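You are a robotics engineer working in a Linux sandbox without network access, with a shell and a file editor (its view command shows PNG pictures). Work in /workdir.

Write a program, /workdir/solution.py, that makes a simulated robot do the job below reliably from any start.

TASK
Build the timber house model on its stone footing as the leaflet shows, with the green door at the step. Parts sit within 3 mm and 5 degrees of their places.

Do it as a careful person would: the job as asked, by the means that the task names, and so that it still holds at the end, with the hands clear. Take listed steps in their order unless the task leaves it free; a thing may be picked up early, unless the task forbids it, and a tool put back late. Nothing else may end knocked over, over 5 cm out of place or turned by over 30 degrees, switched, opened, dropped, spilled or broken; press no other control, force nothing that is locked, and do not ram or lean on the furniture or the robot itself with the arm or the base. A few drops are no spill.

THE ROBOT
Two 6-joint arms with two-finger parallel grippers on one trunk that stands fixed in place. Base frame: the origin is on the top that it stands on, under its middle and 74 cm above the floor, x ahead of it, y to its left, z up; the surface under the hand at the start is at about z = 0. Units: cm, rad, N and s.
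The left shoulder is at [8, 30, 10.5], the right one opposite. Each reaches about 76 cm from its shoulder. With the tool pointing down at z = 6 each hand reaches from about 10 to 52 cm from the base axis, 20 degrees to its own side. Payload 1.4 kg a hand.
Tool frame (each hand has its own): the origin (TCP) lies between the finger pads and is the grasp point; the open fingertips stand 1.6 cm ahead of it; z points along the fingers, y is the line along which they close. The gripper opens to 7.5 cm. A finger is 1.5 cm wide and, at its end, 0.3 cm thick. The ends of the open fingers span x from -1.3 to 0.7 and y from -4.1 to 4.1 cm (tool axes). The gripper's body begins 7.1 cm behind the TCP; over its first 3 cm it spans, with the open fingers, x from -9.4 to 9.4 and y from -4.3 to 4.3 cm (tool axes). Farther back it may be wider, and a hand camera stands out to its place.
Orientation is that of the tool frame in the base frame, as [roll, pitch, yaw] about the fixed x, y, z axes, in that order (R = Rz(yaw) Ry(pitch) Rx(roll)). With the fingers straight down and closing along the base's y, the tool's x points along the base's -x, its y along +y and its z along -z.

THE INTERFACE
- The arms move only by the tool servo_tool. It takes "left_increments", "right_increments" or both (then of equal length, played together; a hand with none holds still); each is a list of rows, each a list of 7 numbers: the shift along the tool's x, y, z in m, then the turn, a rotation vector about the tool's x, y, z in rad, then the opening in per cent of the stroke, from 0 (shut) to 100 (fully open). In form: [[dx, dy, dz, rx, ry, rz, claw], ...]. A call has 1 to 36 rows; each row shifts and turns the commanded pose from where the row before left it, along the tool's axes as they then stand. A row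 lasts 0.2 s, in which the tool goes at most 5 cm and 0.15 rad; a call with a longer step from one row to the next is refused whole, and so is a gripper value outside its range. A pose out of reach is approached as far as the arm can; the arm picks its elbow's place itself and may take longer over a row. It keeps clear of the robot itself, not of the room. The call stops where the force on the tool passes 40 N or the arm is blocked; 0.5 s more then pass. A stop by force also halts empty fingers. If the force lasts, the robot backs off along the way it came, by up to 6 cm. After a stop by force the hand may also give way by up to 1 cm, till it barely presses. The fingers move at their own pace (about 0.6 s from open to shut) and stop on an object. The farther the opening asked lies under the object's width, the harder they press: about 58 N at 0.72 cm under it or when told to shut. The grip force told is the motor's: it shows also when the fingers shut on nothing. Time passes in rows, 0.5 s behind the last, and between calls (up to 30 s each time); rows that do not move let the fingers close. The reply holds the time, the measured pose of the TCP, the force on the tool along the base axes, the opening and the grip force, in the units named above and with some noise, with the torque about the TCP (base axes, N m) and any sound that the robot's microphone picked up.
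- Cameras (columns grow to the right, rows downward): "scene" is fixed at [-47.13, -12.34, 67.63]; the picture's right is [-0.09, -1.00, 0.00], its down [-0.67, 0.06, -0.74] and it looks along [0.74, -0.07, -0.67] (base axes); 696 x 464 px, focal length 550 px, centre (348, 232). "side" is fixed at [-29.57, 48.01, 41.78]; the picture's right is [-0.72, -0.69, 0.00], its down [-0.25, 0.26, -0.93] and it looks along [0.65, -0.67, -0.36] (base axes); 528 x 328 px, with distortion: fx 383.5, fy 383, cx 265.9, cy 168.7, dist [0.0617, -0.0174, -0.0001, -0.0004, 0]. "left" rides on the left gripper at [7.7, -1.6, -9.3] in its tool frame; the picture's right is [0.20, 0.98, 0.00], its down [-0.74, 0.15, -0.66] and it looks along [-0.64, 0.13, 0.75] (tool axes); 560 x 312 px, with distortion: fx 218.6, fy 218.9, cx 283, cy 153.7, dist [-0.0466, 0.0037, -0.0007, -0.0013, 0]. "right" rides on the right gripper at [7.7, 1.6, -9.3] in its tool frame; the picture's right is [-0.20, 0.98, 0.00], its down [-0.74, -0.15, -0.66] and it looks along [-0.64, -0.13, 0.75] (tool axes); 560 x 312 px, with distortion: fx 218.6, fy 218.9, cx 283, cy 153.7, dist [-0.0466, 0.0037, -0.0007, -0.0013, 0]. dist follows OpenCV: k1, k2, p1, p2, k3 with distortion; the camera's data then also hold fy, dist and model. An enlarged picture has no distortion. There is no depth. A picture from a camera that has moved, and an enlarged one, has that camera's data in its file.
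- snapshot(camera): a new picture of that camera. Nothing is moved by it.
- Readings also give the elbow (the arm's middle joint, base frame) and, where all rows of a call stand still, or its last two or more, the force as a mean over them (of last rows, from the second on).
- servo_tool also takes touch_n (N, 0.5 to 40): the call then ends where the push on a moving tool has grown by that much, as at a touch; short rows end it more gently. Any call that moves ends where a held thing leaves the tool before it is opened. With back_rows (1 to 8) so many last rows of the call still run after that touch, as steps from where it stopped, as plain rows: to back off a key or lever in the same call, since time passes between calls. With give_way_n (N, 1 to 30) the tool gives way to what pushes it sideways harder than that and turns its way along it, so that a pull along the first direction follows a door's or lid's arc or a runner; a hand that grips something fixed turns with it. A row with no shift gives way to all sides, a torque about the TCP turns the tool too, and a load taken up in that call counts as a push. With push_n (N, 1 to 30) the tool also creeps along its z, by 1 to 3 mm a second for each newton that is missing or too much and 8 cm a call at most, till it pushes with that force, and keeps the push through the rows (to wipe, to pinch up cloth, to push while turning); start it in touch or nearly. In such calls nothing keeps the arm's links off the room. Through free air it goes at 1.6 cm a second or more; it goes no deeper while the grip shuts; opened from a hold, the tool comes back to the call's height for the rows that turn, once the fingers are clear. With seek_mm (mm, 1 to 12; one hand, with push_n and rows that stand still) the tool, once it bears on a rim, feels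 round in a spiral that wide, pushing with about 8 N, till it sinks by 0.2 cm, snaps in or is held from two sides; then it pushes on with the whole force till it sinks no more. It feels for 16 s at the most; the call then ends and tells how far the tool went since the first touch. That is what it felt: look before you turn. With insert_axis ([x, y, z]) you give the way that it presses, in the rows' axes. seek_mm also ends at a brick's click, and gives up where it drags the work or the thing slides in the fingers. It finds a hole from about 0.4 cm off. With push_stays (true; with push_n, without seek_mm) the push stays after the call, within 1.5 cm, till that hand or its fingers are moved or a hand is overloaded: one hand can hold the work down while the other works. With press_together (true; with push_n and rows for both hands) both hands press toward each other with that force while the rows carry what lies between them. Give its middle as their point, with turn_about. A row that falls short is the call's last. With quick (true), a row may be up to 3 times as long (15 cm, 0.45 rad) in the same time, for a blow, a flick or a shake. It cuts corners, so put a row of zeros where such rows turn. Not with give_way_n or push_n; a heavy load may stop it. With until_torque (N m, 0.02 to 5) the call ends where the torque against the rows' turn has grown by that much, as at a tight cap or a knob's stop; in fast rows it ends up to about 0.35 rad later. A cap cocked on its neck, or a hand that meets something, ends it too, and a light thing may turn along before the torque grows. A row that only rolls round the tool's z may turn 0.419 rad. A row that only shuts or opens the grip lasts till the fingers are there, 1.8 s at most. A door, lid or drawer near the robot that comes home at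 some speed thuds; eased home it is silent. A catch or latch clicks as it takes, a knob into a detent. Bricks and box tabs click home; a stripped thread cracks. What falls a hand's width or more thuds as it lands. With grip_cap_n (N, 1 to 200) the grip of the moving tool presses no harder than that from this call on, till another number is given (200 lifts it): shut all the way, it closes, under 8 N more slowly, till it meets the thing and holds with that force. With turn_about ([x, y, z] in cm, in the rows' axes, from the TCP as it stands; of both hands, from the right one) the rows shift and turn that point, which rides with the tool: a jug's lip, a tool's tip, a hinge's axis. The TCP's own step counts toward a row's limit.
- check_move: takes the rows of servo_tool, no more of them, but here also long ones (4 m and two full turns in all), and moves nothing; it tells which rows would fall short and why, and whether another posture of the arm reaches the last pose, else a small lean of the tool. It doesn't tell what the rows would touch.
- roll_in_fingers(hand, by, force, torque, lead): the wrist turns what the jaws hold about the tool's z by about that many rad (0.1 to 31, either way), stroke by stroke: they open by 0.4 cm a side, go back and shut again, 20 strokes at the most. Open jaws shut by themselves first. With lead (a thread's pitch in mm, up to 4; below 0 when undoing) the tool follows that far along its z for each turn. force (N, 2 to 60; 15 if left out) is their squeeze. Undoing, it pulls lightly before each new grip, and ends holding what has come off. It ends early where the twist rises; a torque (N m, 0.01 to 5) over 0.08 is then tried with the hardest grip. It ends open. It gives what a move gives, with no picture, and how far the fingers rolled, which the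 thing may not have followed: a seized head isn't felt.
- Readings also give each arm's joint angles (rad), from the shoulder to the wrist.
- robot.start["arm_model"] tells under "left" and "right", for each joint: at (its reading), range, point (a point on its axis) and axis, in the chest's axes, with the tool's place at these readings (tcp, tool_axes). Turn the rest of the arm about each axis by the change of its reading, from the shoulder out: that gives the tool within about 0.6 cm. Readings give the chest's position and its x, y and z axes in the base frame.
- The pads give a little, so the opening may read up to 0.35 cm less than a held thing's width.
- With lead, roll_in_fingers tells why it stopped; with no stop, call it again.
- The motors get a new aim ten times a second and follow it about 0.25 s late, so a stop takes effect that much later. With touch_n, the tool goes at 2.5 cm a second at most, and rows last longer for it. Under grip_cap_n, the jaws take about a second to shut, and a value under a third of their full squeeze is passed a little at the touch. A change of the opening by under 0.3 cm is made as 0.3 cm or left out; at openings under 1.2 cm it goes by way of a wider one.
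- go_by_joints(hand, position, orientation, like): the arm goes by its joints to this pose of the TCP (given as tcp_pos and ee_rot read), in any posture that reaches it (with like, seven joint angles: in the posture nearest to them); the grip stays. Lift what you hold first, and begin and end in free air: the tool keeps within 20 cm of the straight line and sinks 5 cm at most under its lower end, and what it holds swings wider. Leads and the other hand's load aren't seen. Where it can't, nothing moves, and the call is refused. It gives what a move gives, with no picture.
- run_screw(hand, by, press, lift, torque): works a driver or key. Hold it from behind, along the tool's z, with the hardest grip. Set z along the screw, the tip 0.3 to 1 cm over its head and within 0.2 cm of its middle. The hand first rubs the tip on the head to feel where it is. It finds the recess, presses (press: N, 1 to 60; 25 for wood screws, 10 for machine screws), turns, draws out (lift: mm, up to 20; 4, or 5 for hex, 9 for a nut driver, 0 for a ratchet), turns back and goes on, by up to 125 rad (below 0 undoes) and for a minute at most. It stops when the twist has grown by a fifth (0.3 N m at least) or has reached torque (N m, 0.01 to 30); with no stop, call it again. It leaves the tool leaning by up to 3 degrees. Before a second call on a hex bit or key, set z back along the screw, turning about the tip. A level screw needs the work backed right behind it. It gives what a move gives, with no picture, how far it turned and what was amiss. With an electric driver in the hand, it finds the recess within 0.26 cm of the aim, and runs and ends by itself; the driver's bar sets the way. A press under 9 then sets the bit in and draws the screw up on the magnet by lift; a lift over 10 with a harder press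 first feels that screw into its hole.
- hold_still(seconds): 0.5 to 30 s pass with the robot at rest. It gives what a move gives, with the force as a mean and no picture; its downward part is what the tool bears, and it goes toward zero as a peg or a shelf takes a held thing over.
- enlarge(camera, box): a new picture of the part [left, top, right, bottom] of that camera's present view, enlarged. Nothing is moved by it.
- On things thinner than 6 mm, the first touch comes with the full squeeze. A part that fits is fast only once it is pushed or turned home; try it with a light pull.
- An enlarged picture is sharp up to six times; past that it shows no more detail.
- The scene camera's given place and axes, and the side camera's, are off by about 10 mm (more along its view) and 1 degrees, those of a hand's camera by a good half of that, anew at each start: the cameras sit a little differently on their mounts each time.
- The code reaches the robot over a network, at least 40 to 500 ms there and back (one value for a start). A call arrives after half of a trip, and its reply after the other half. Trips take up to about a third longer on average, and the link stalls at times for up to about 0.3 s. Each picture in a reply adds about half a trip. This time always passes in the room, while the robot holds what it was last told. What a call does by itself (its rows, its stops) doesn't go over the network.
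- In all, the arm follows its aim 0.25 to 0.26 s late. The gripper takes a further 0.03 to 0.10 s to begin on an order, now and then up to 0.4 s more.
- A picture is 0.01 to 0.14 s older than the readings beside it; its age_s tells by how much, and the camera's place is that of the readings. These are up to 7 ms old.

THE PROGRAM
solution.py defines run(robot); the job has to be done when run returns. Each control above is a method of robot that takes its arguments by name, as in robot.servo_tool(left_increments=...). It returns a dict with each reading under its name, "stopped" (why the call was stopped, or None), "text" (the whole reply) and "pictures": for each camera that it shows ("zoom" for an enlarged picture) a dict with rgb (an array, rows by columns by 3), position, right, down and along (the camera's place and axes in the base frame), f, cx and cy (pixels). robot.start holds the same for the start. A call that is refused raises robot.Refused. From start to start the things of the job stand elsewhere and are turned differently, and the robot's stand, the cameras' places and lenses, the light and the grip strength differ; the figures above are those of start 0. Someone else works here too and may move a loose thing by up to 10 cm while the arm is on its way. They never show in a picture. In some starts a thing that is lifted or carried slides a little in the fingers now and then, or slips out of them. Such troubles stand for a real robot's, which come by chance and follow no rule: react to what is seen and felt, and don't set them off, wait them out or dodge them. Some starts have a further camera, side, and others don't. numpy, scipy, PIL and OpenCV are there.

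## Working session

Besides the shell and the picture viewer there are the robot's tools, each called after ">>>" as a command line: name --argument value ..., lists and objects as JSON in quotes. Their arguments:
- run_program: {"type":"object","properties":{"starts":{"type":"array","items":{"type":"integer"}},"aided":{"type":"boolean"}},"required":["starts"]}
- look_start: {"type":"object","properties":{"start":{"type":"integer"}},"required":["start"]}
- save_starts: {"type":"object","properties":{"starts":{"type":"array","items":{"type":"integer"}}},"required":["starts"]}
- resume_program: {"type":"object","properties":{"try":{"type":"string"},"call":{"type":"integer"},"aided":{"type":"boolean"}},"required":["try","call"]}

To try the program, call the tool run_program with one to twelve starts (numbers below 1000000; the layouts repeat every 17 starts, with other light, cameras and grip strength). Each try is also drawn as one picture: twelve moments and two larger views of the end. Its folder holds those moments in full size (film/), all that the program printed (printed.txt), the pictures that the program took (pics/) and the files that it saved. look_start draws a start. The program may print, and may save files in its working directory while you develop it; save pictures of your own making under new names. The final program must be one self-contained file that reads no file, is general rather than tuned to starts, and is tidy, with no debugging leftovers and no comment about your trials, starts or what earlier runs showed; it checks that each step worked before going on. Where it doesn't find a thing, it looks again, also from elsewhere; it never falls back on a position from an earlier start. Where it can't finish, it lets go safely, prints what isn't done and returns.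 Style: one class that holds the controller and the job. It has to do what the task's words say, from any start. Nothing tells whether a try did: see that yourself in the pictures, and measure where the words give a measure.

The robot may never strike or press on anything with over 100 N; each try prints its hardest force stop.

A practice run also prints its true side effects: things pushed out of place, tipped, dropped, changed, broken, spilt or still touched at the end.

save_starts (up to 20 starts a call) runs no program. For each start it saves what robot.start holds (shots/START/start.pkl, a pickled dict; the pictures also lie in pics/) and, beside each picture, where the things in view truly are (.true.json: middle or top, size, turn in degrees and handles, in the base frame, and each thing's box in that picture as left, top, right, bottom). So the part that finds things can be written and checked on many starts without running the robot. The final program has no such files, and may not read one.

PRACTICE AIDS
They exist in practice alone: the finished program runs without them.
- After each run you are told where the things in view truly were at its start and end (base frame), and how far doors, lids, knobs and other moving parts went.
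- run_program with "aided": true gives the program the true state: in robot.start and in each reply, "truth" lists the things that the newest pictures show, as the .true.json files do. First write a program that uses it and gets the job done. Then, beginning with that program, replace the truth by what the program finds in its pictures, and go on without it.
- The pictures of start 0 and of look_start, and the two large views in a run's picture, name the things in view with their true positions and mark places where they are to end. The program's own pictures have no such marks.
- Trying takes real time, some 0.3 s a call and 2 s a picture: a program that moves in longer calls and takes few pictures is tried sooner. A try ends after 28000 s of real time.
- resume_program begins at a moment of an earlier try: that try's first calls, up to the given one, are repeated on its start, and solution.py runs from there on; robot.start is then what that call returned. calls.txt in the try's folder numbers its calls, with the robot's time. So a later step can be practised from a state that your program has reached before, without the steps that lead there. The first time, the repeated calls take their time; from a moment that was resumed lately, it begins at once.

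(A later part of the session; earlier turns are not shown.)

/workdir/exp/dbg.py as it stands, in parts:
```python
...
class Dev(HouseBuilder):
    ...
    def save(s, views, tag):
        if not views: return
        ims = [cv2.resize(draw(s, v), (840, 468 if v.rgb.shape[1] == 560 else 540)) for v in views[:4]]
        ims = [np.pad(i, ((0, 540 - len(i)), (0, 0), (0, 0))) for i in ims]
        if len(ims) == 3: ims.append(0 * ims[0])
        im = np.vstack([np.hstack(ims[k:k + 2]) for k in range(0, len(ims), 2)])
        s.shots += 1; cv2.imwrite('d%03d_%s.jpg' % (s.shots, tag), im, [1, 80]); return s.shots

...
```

View /workdir/v/m0.png

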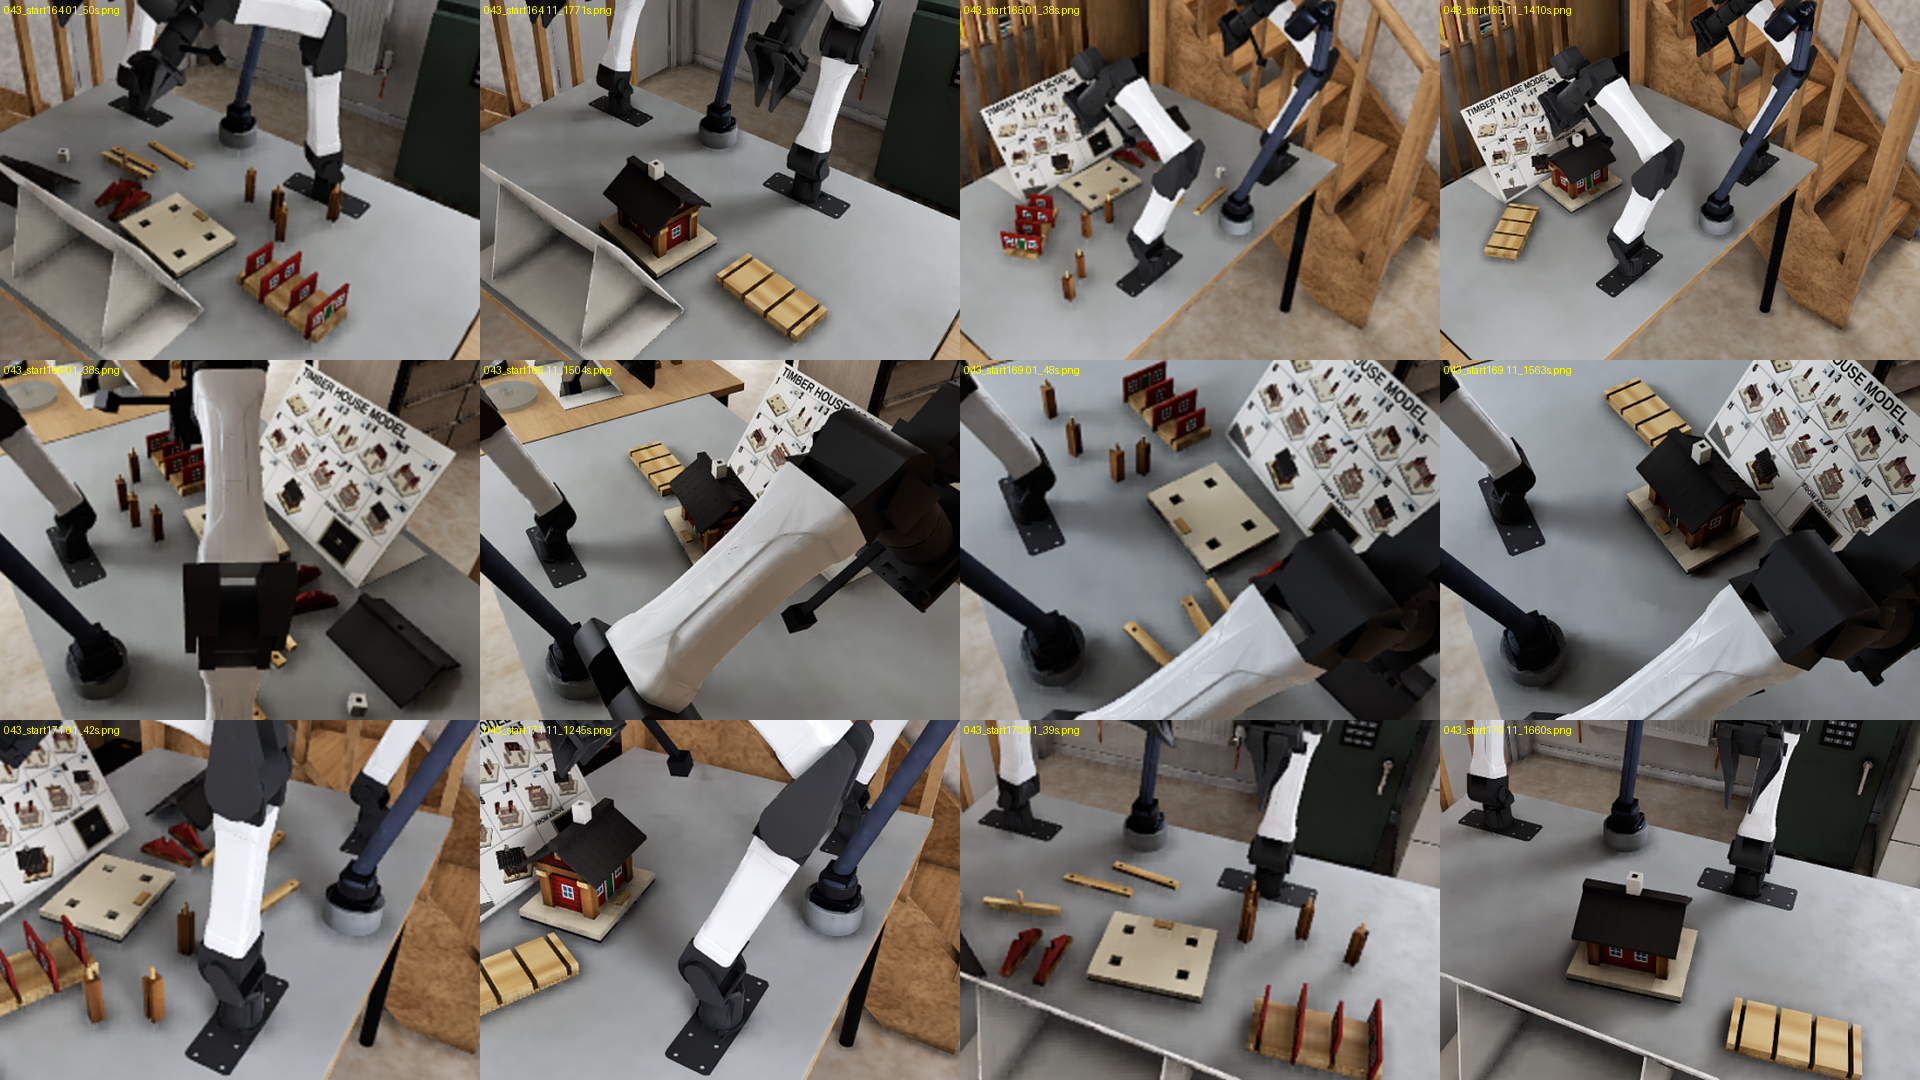

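View /workdir/v/m1.png

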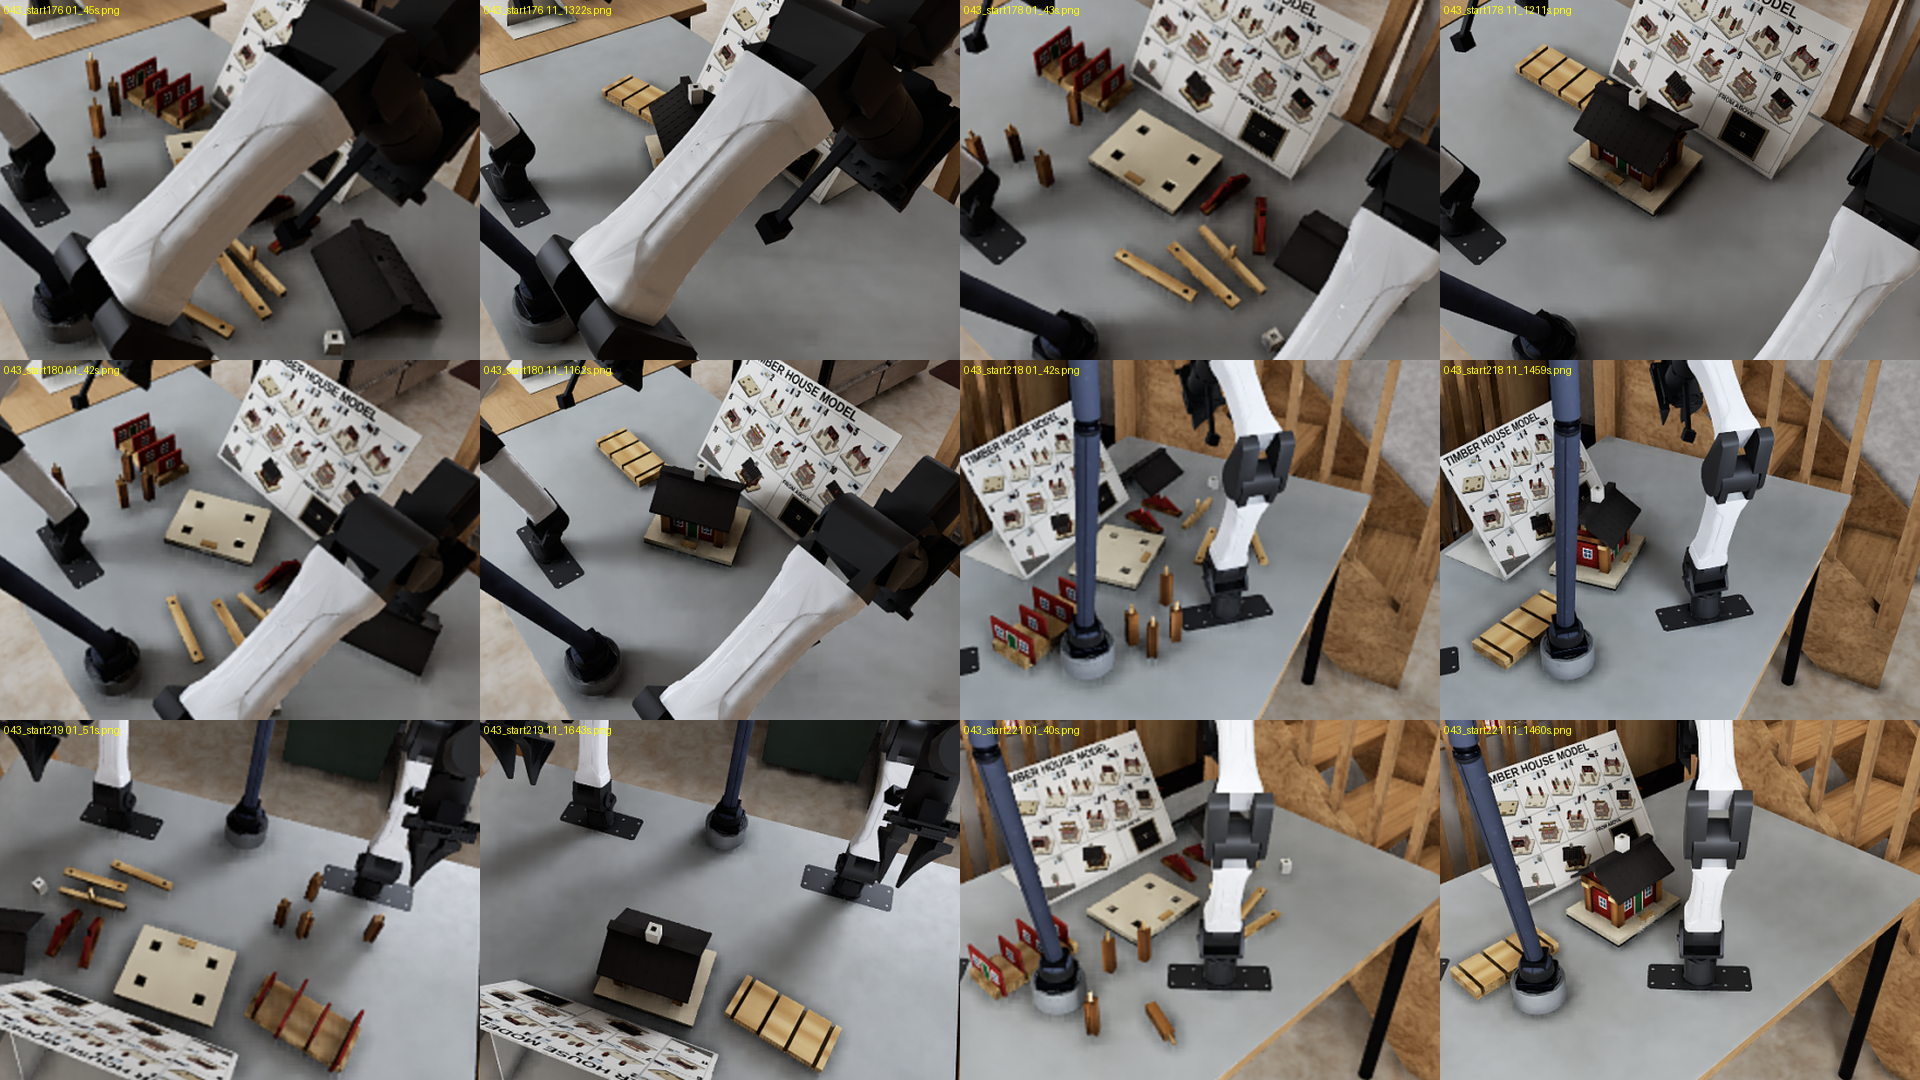

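View /workdir/v/r0.png

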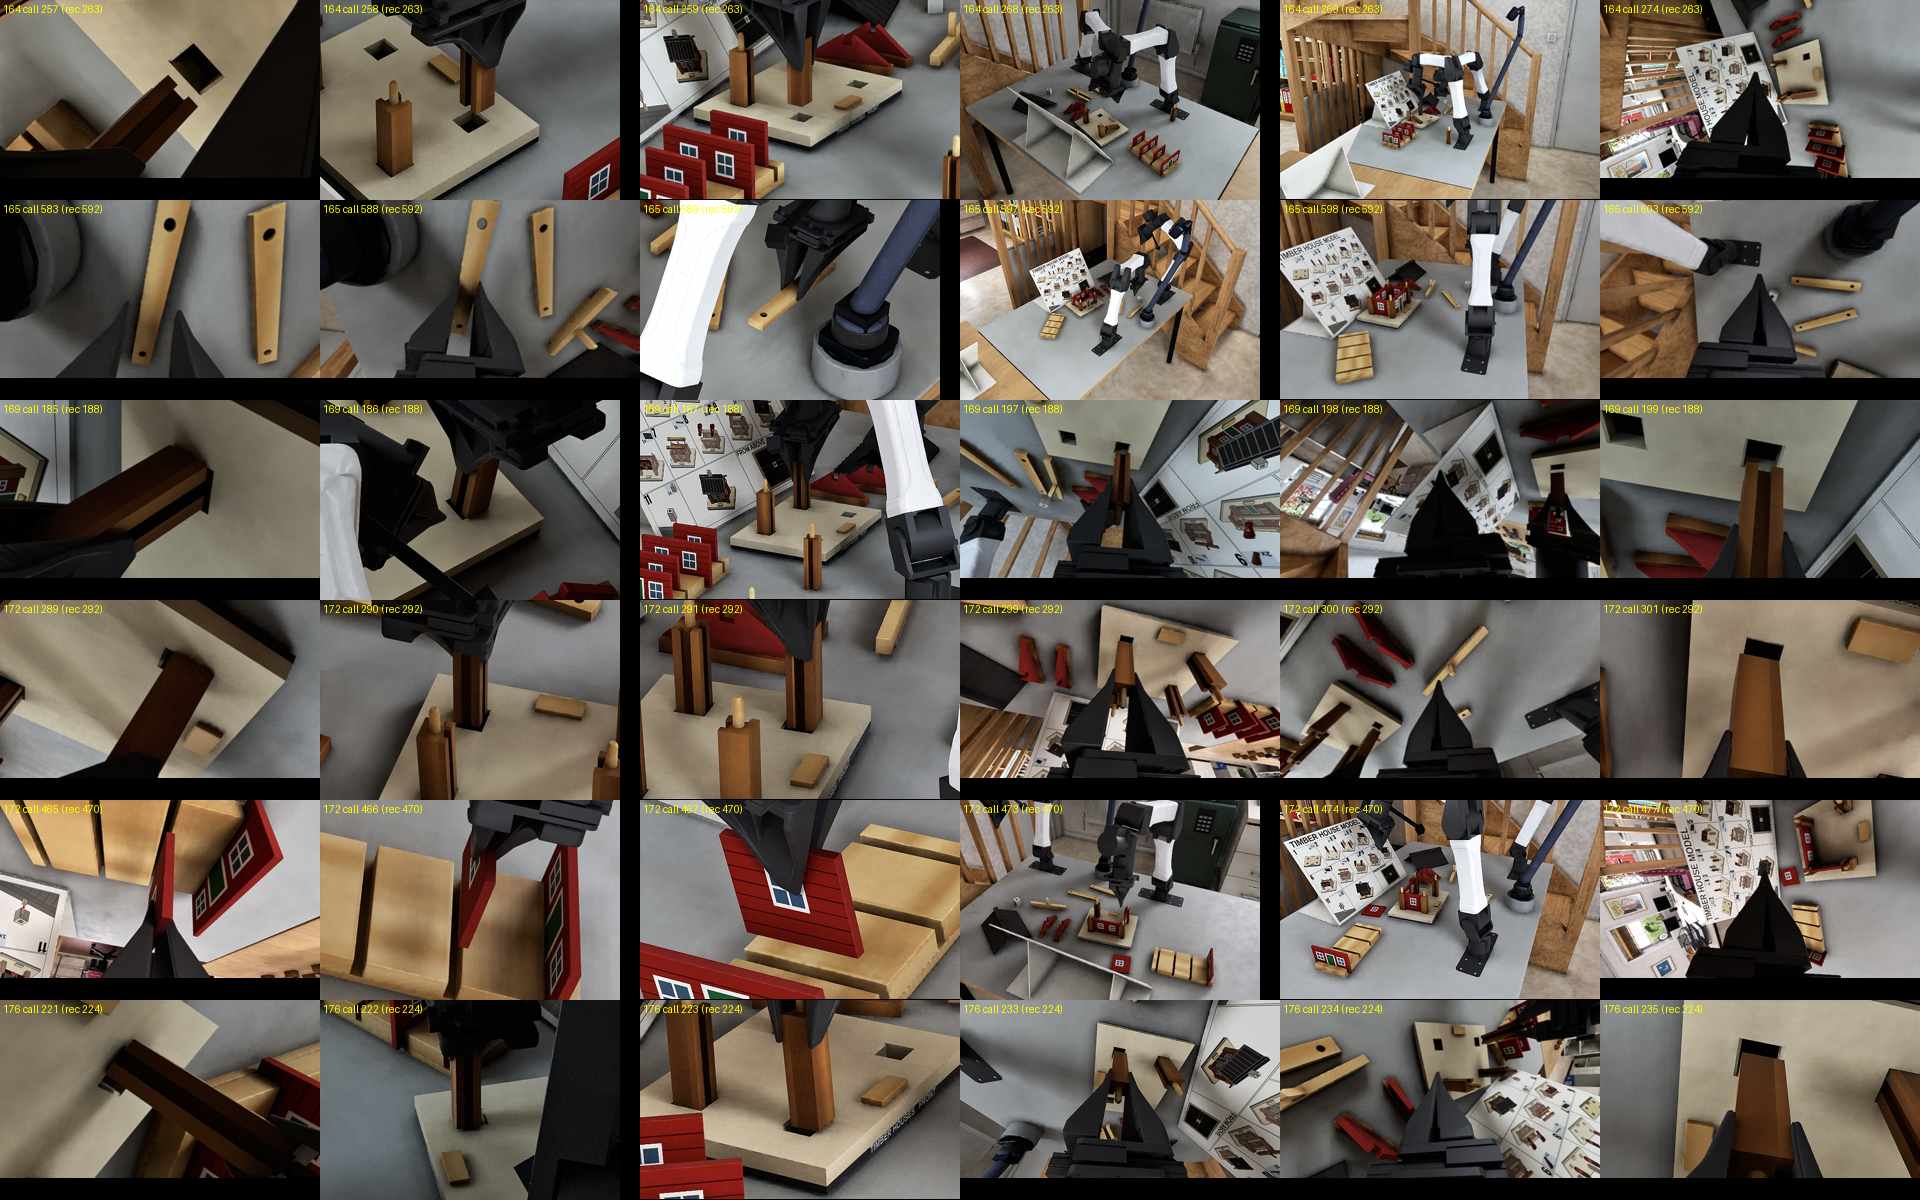

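View /workdir/v/r1.png

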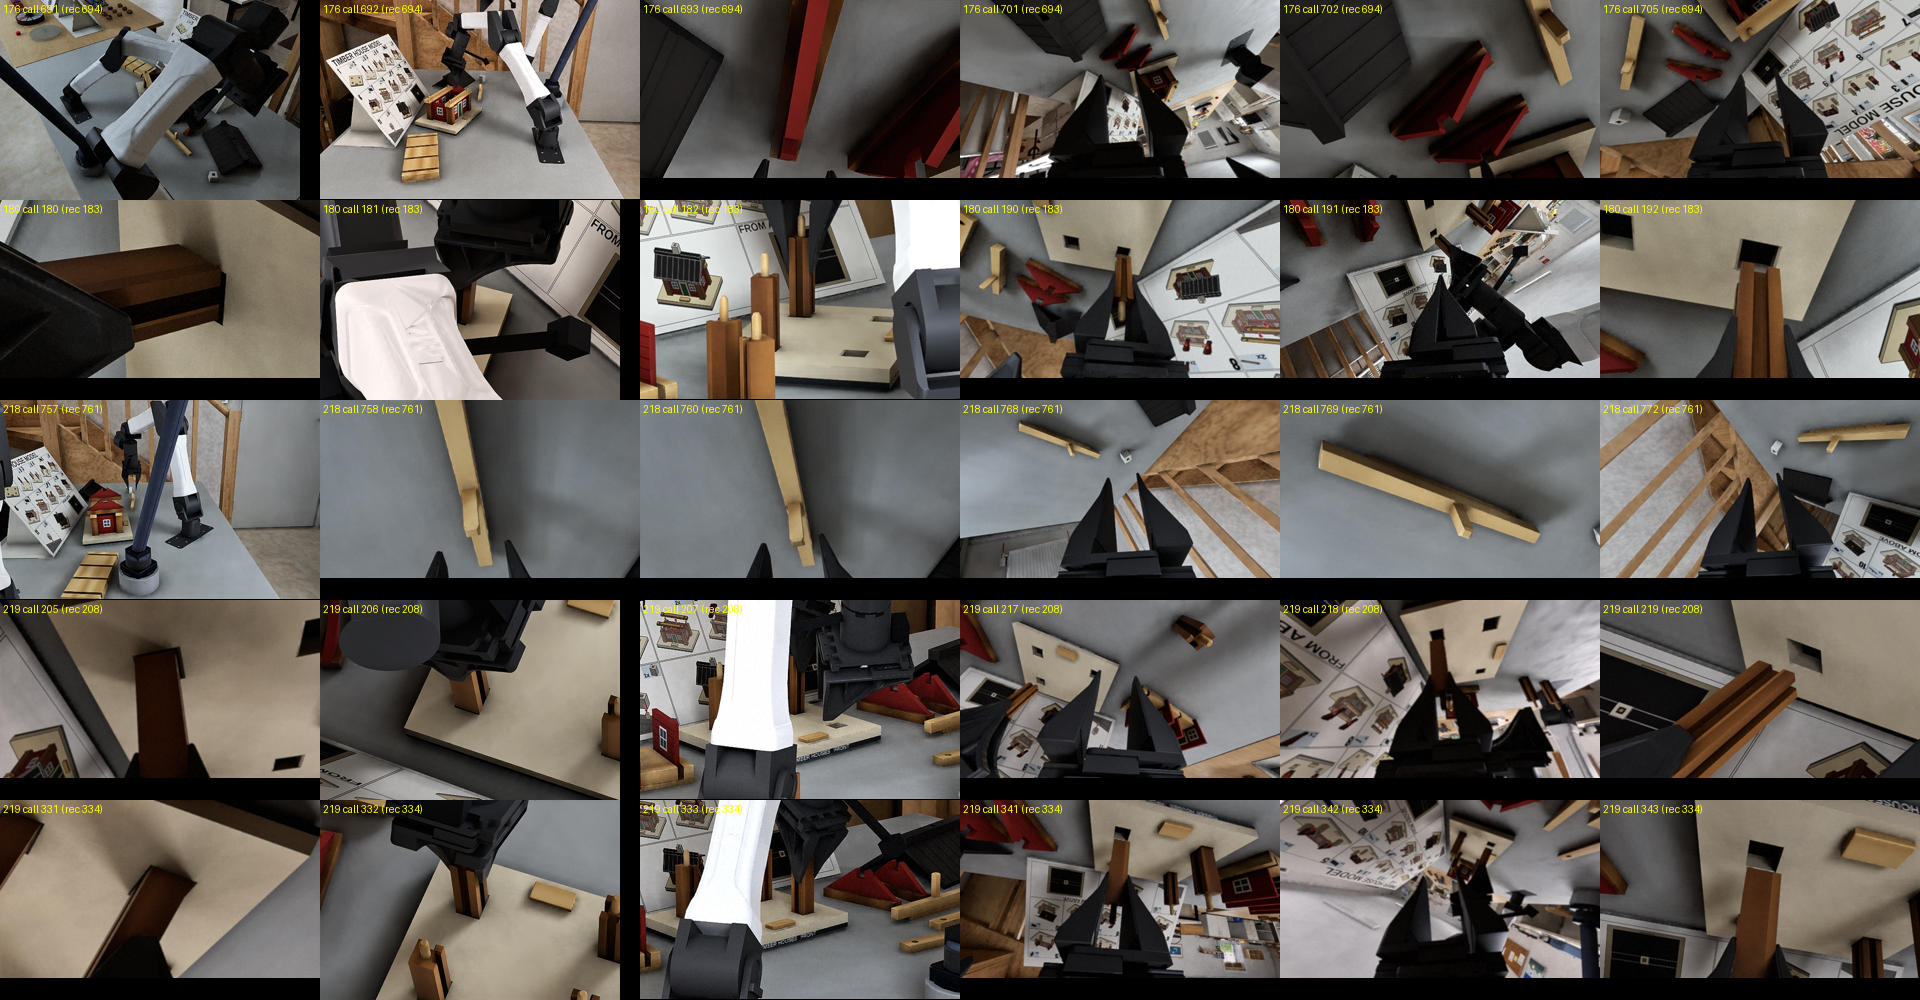

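```bash
cd /workdir && cat > /tmp/m46.py <<'EOF'
from PIL import Image, ImageDraw
import glob
M=Image.new('RGB',(1920,1000))
for y,(r,ks) in enumerate(((172,(0.86,0.875,0.89,0.905,0.92,0.935,0.95,0.965)),(218,(0.64,0.66,0.68,0.70,0.73,0.76,0.79,0.85)))):
    fs=[f for _,f in sorted((int(f.split('/')[-1].split('_')[0]),f) for f in glob.glob(f'runs/043_start{r}/pics/*_zoom.png'))]
    for i,k in enumerate(ks):
        f=[x for x in fs[int(k*len(fs)):] if Image.open(x).size[0]==528][0]
        im=Image.open(f).convert('RGB'); im.thumbnail((480,250)); ImageDraw.Draw(im).text((3,3),f'{r} {f[-12:]}',fill=(255,255,0)); M.paste(im,((i%4)*410,(2*y+i//4)*250))
M.crop((0,0,1640,1000)).save('v/h.png')
EOF
./py /tmp/m46.py; cmp solution.py runs/043_start164/solution.py && cmp solution.py runs/042_start155/solution.py && echo same; grep -c "" solution.py; grep -n "#" solution.py | grep -i "start\|run\b\|try\b\|trial\|debug"
```

```text
same
2332
```

View /workdir/v/h.png

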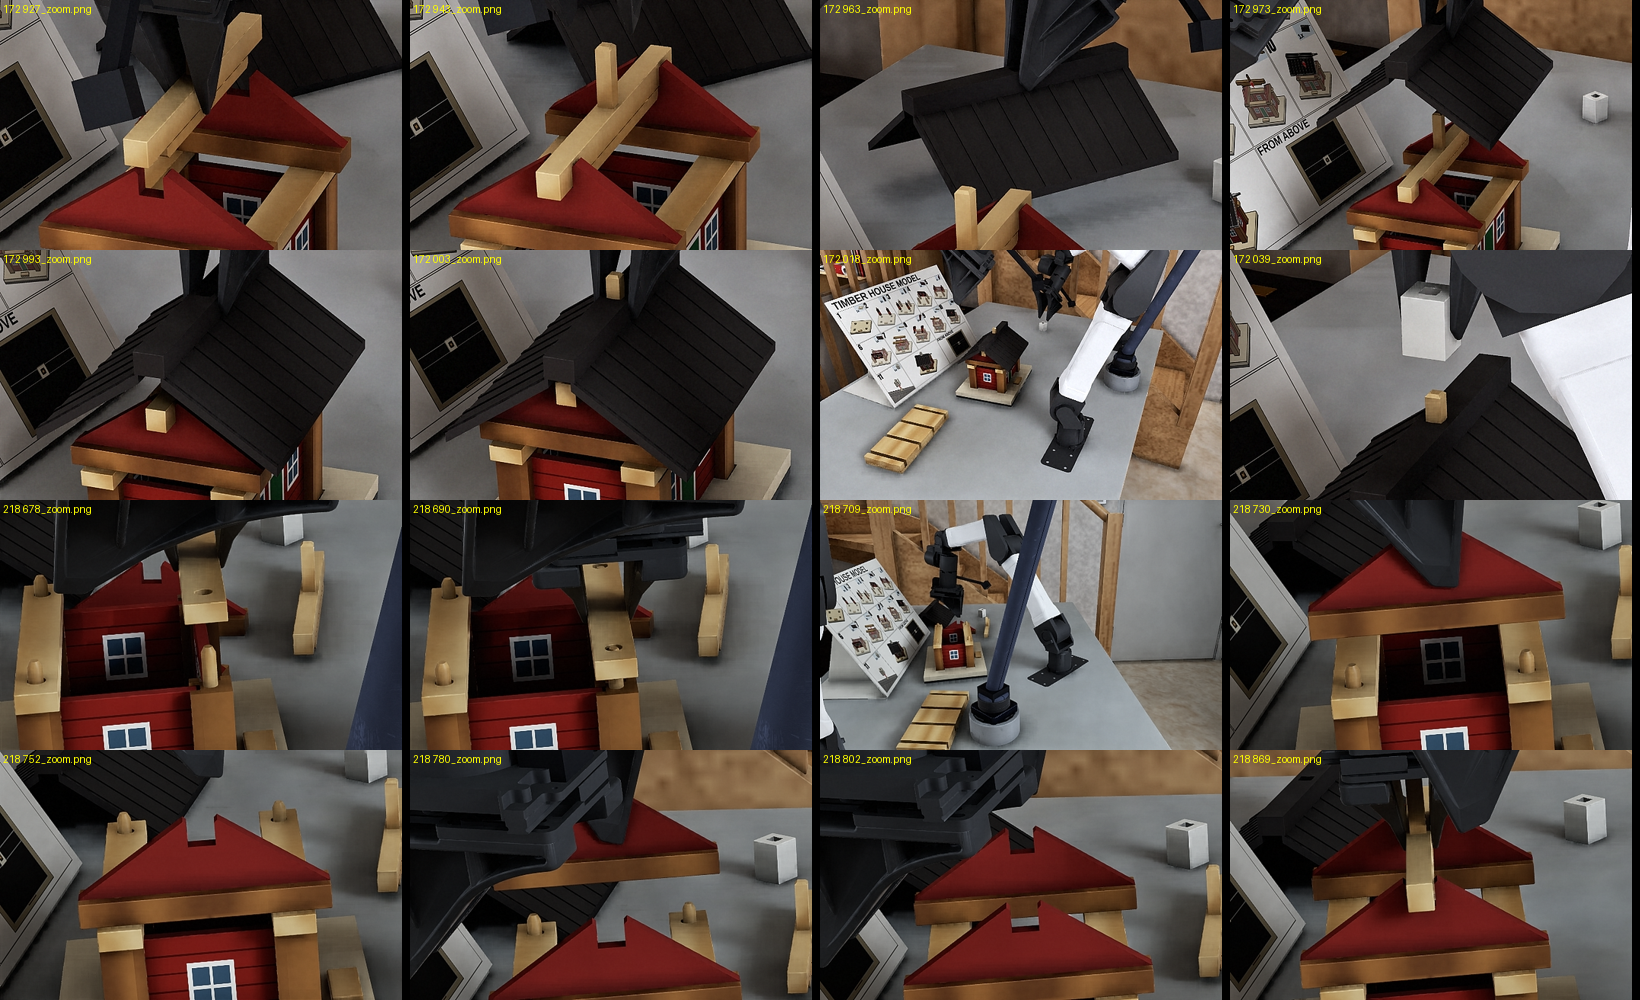

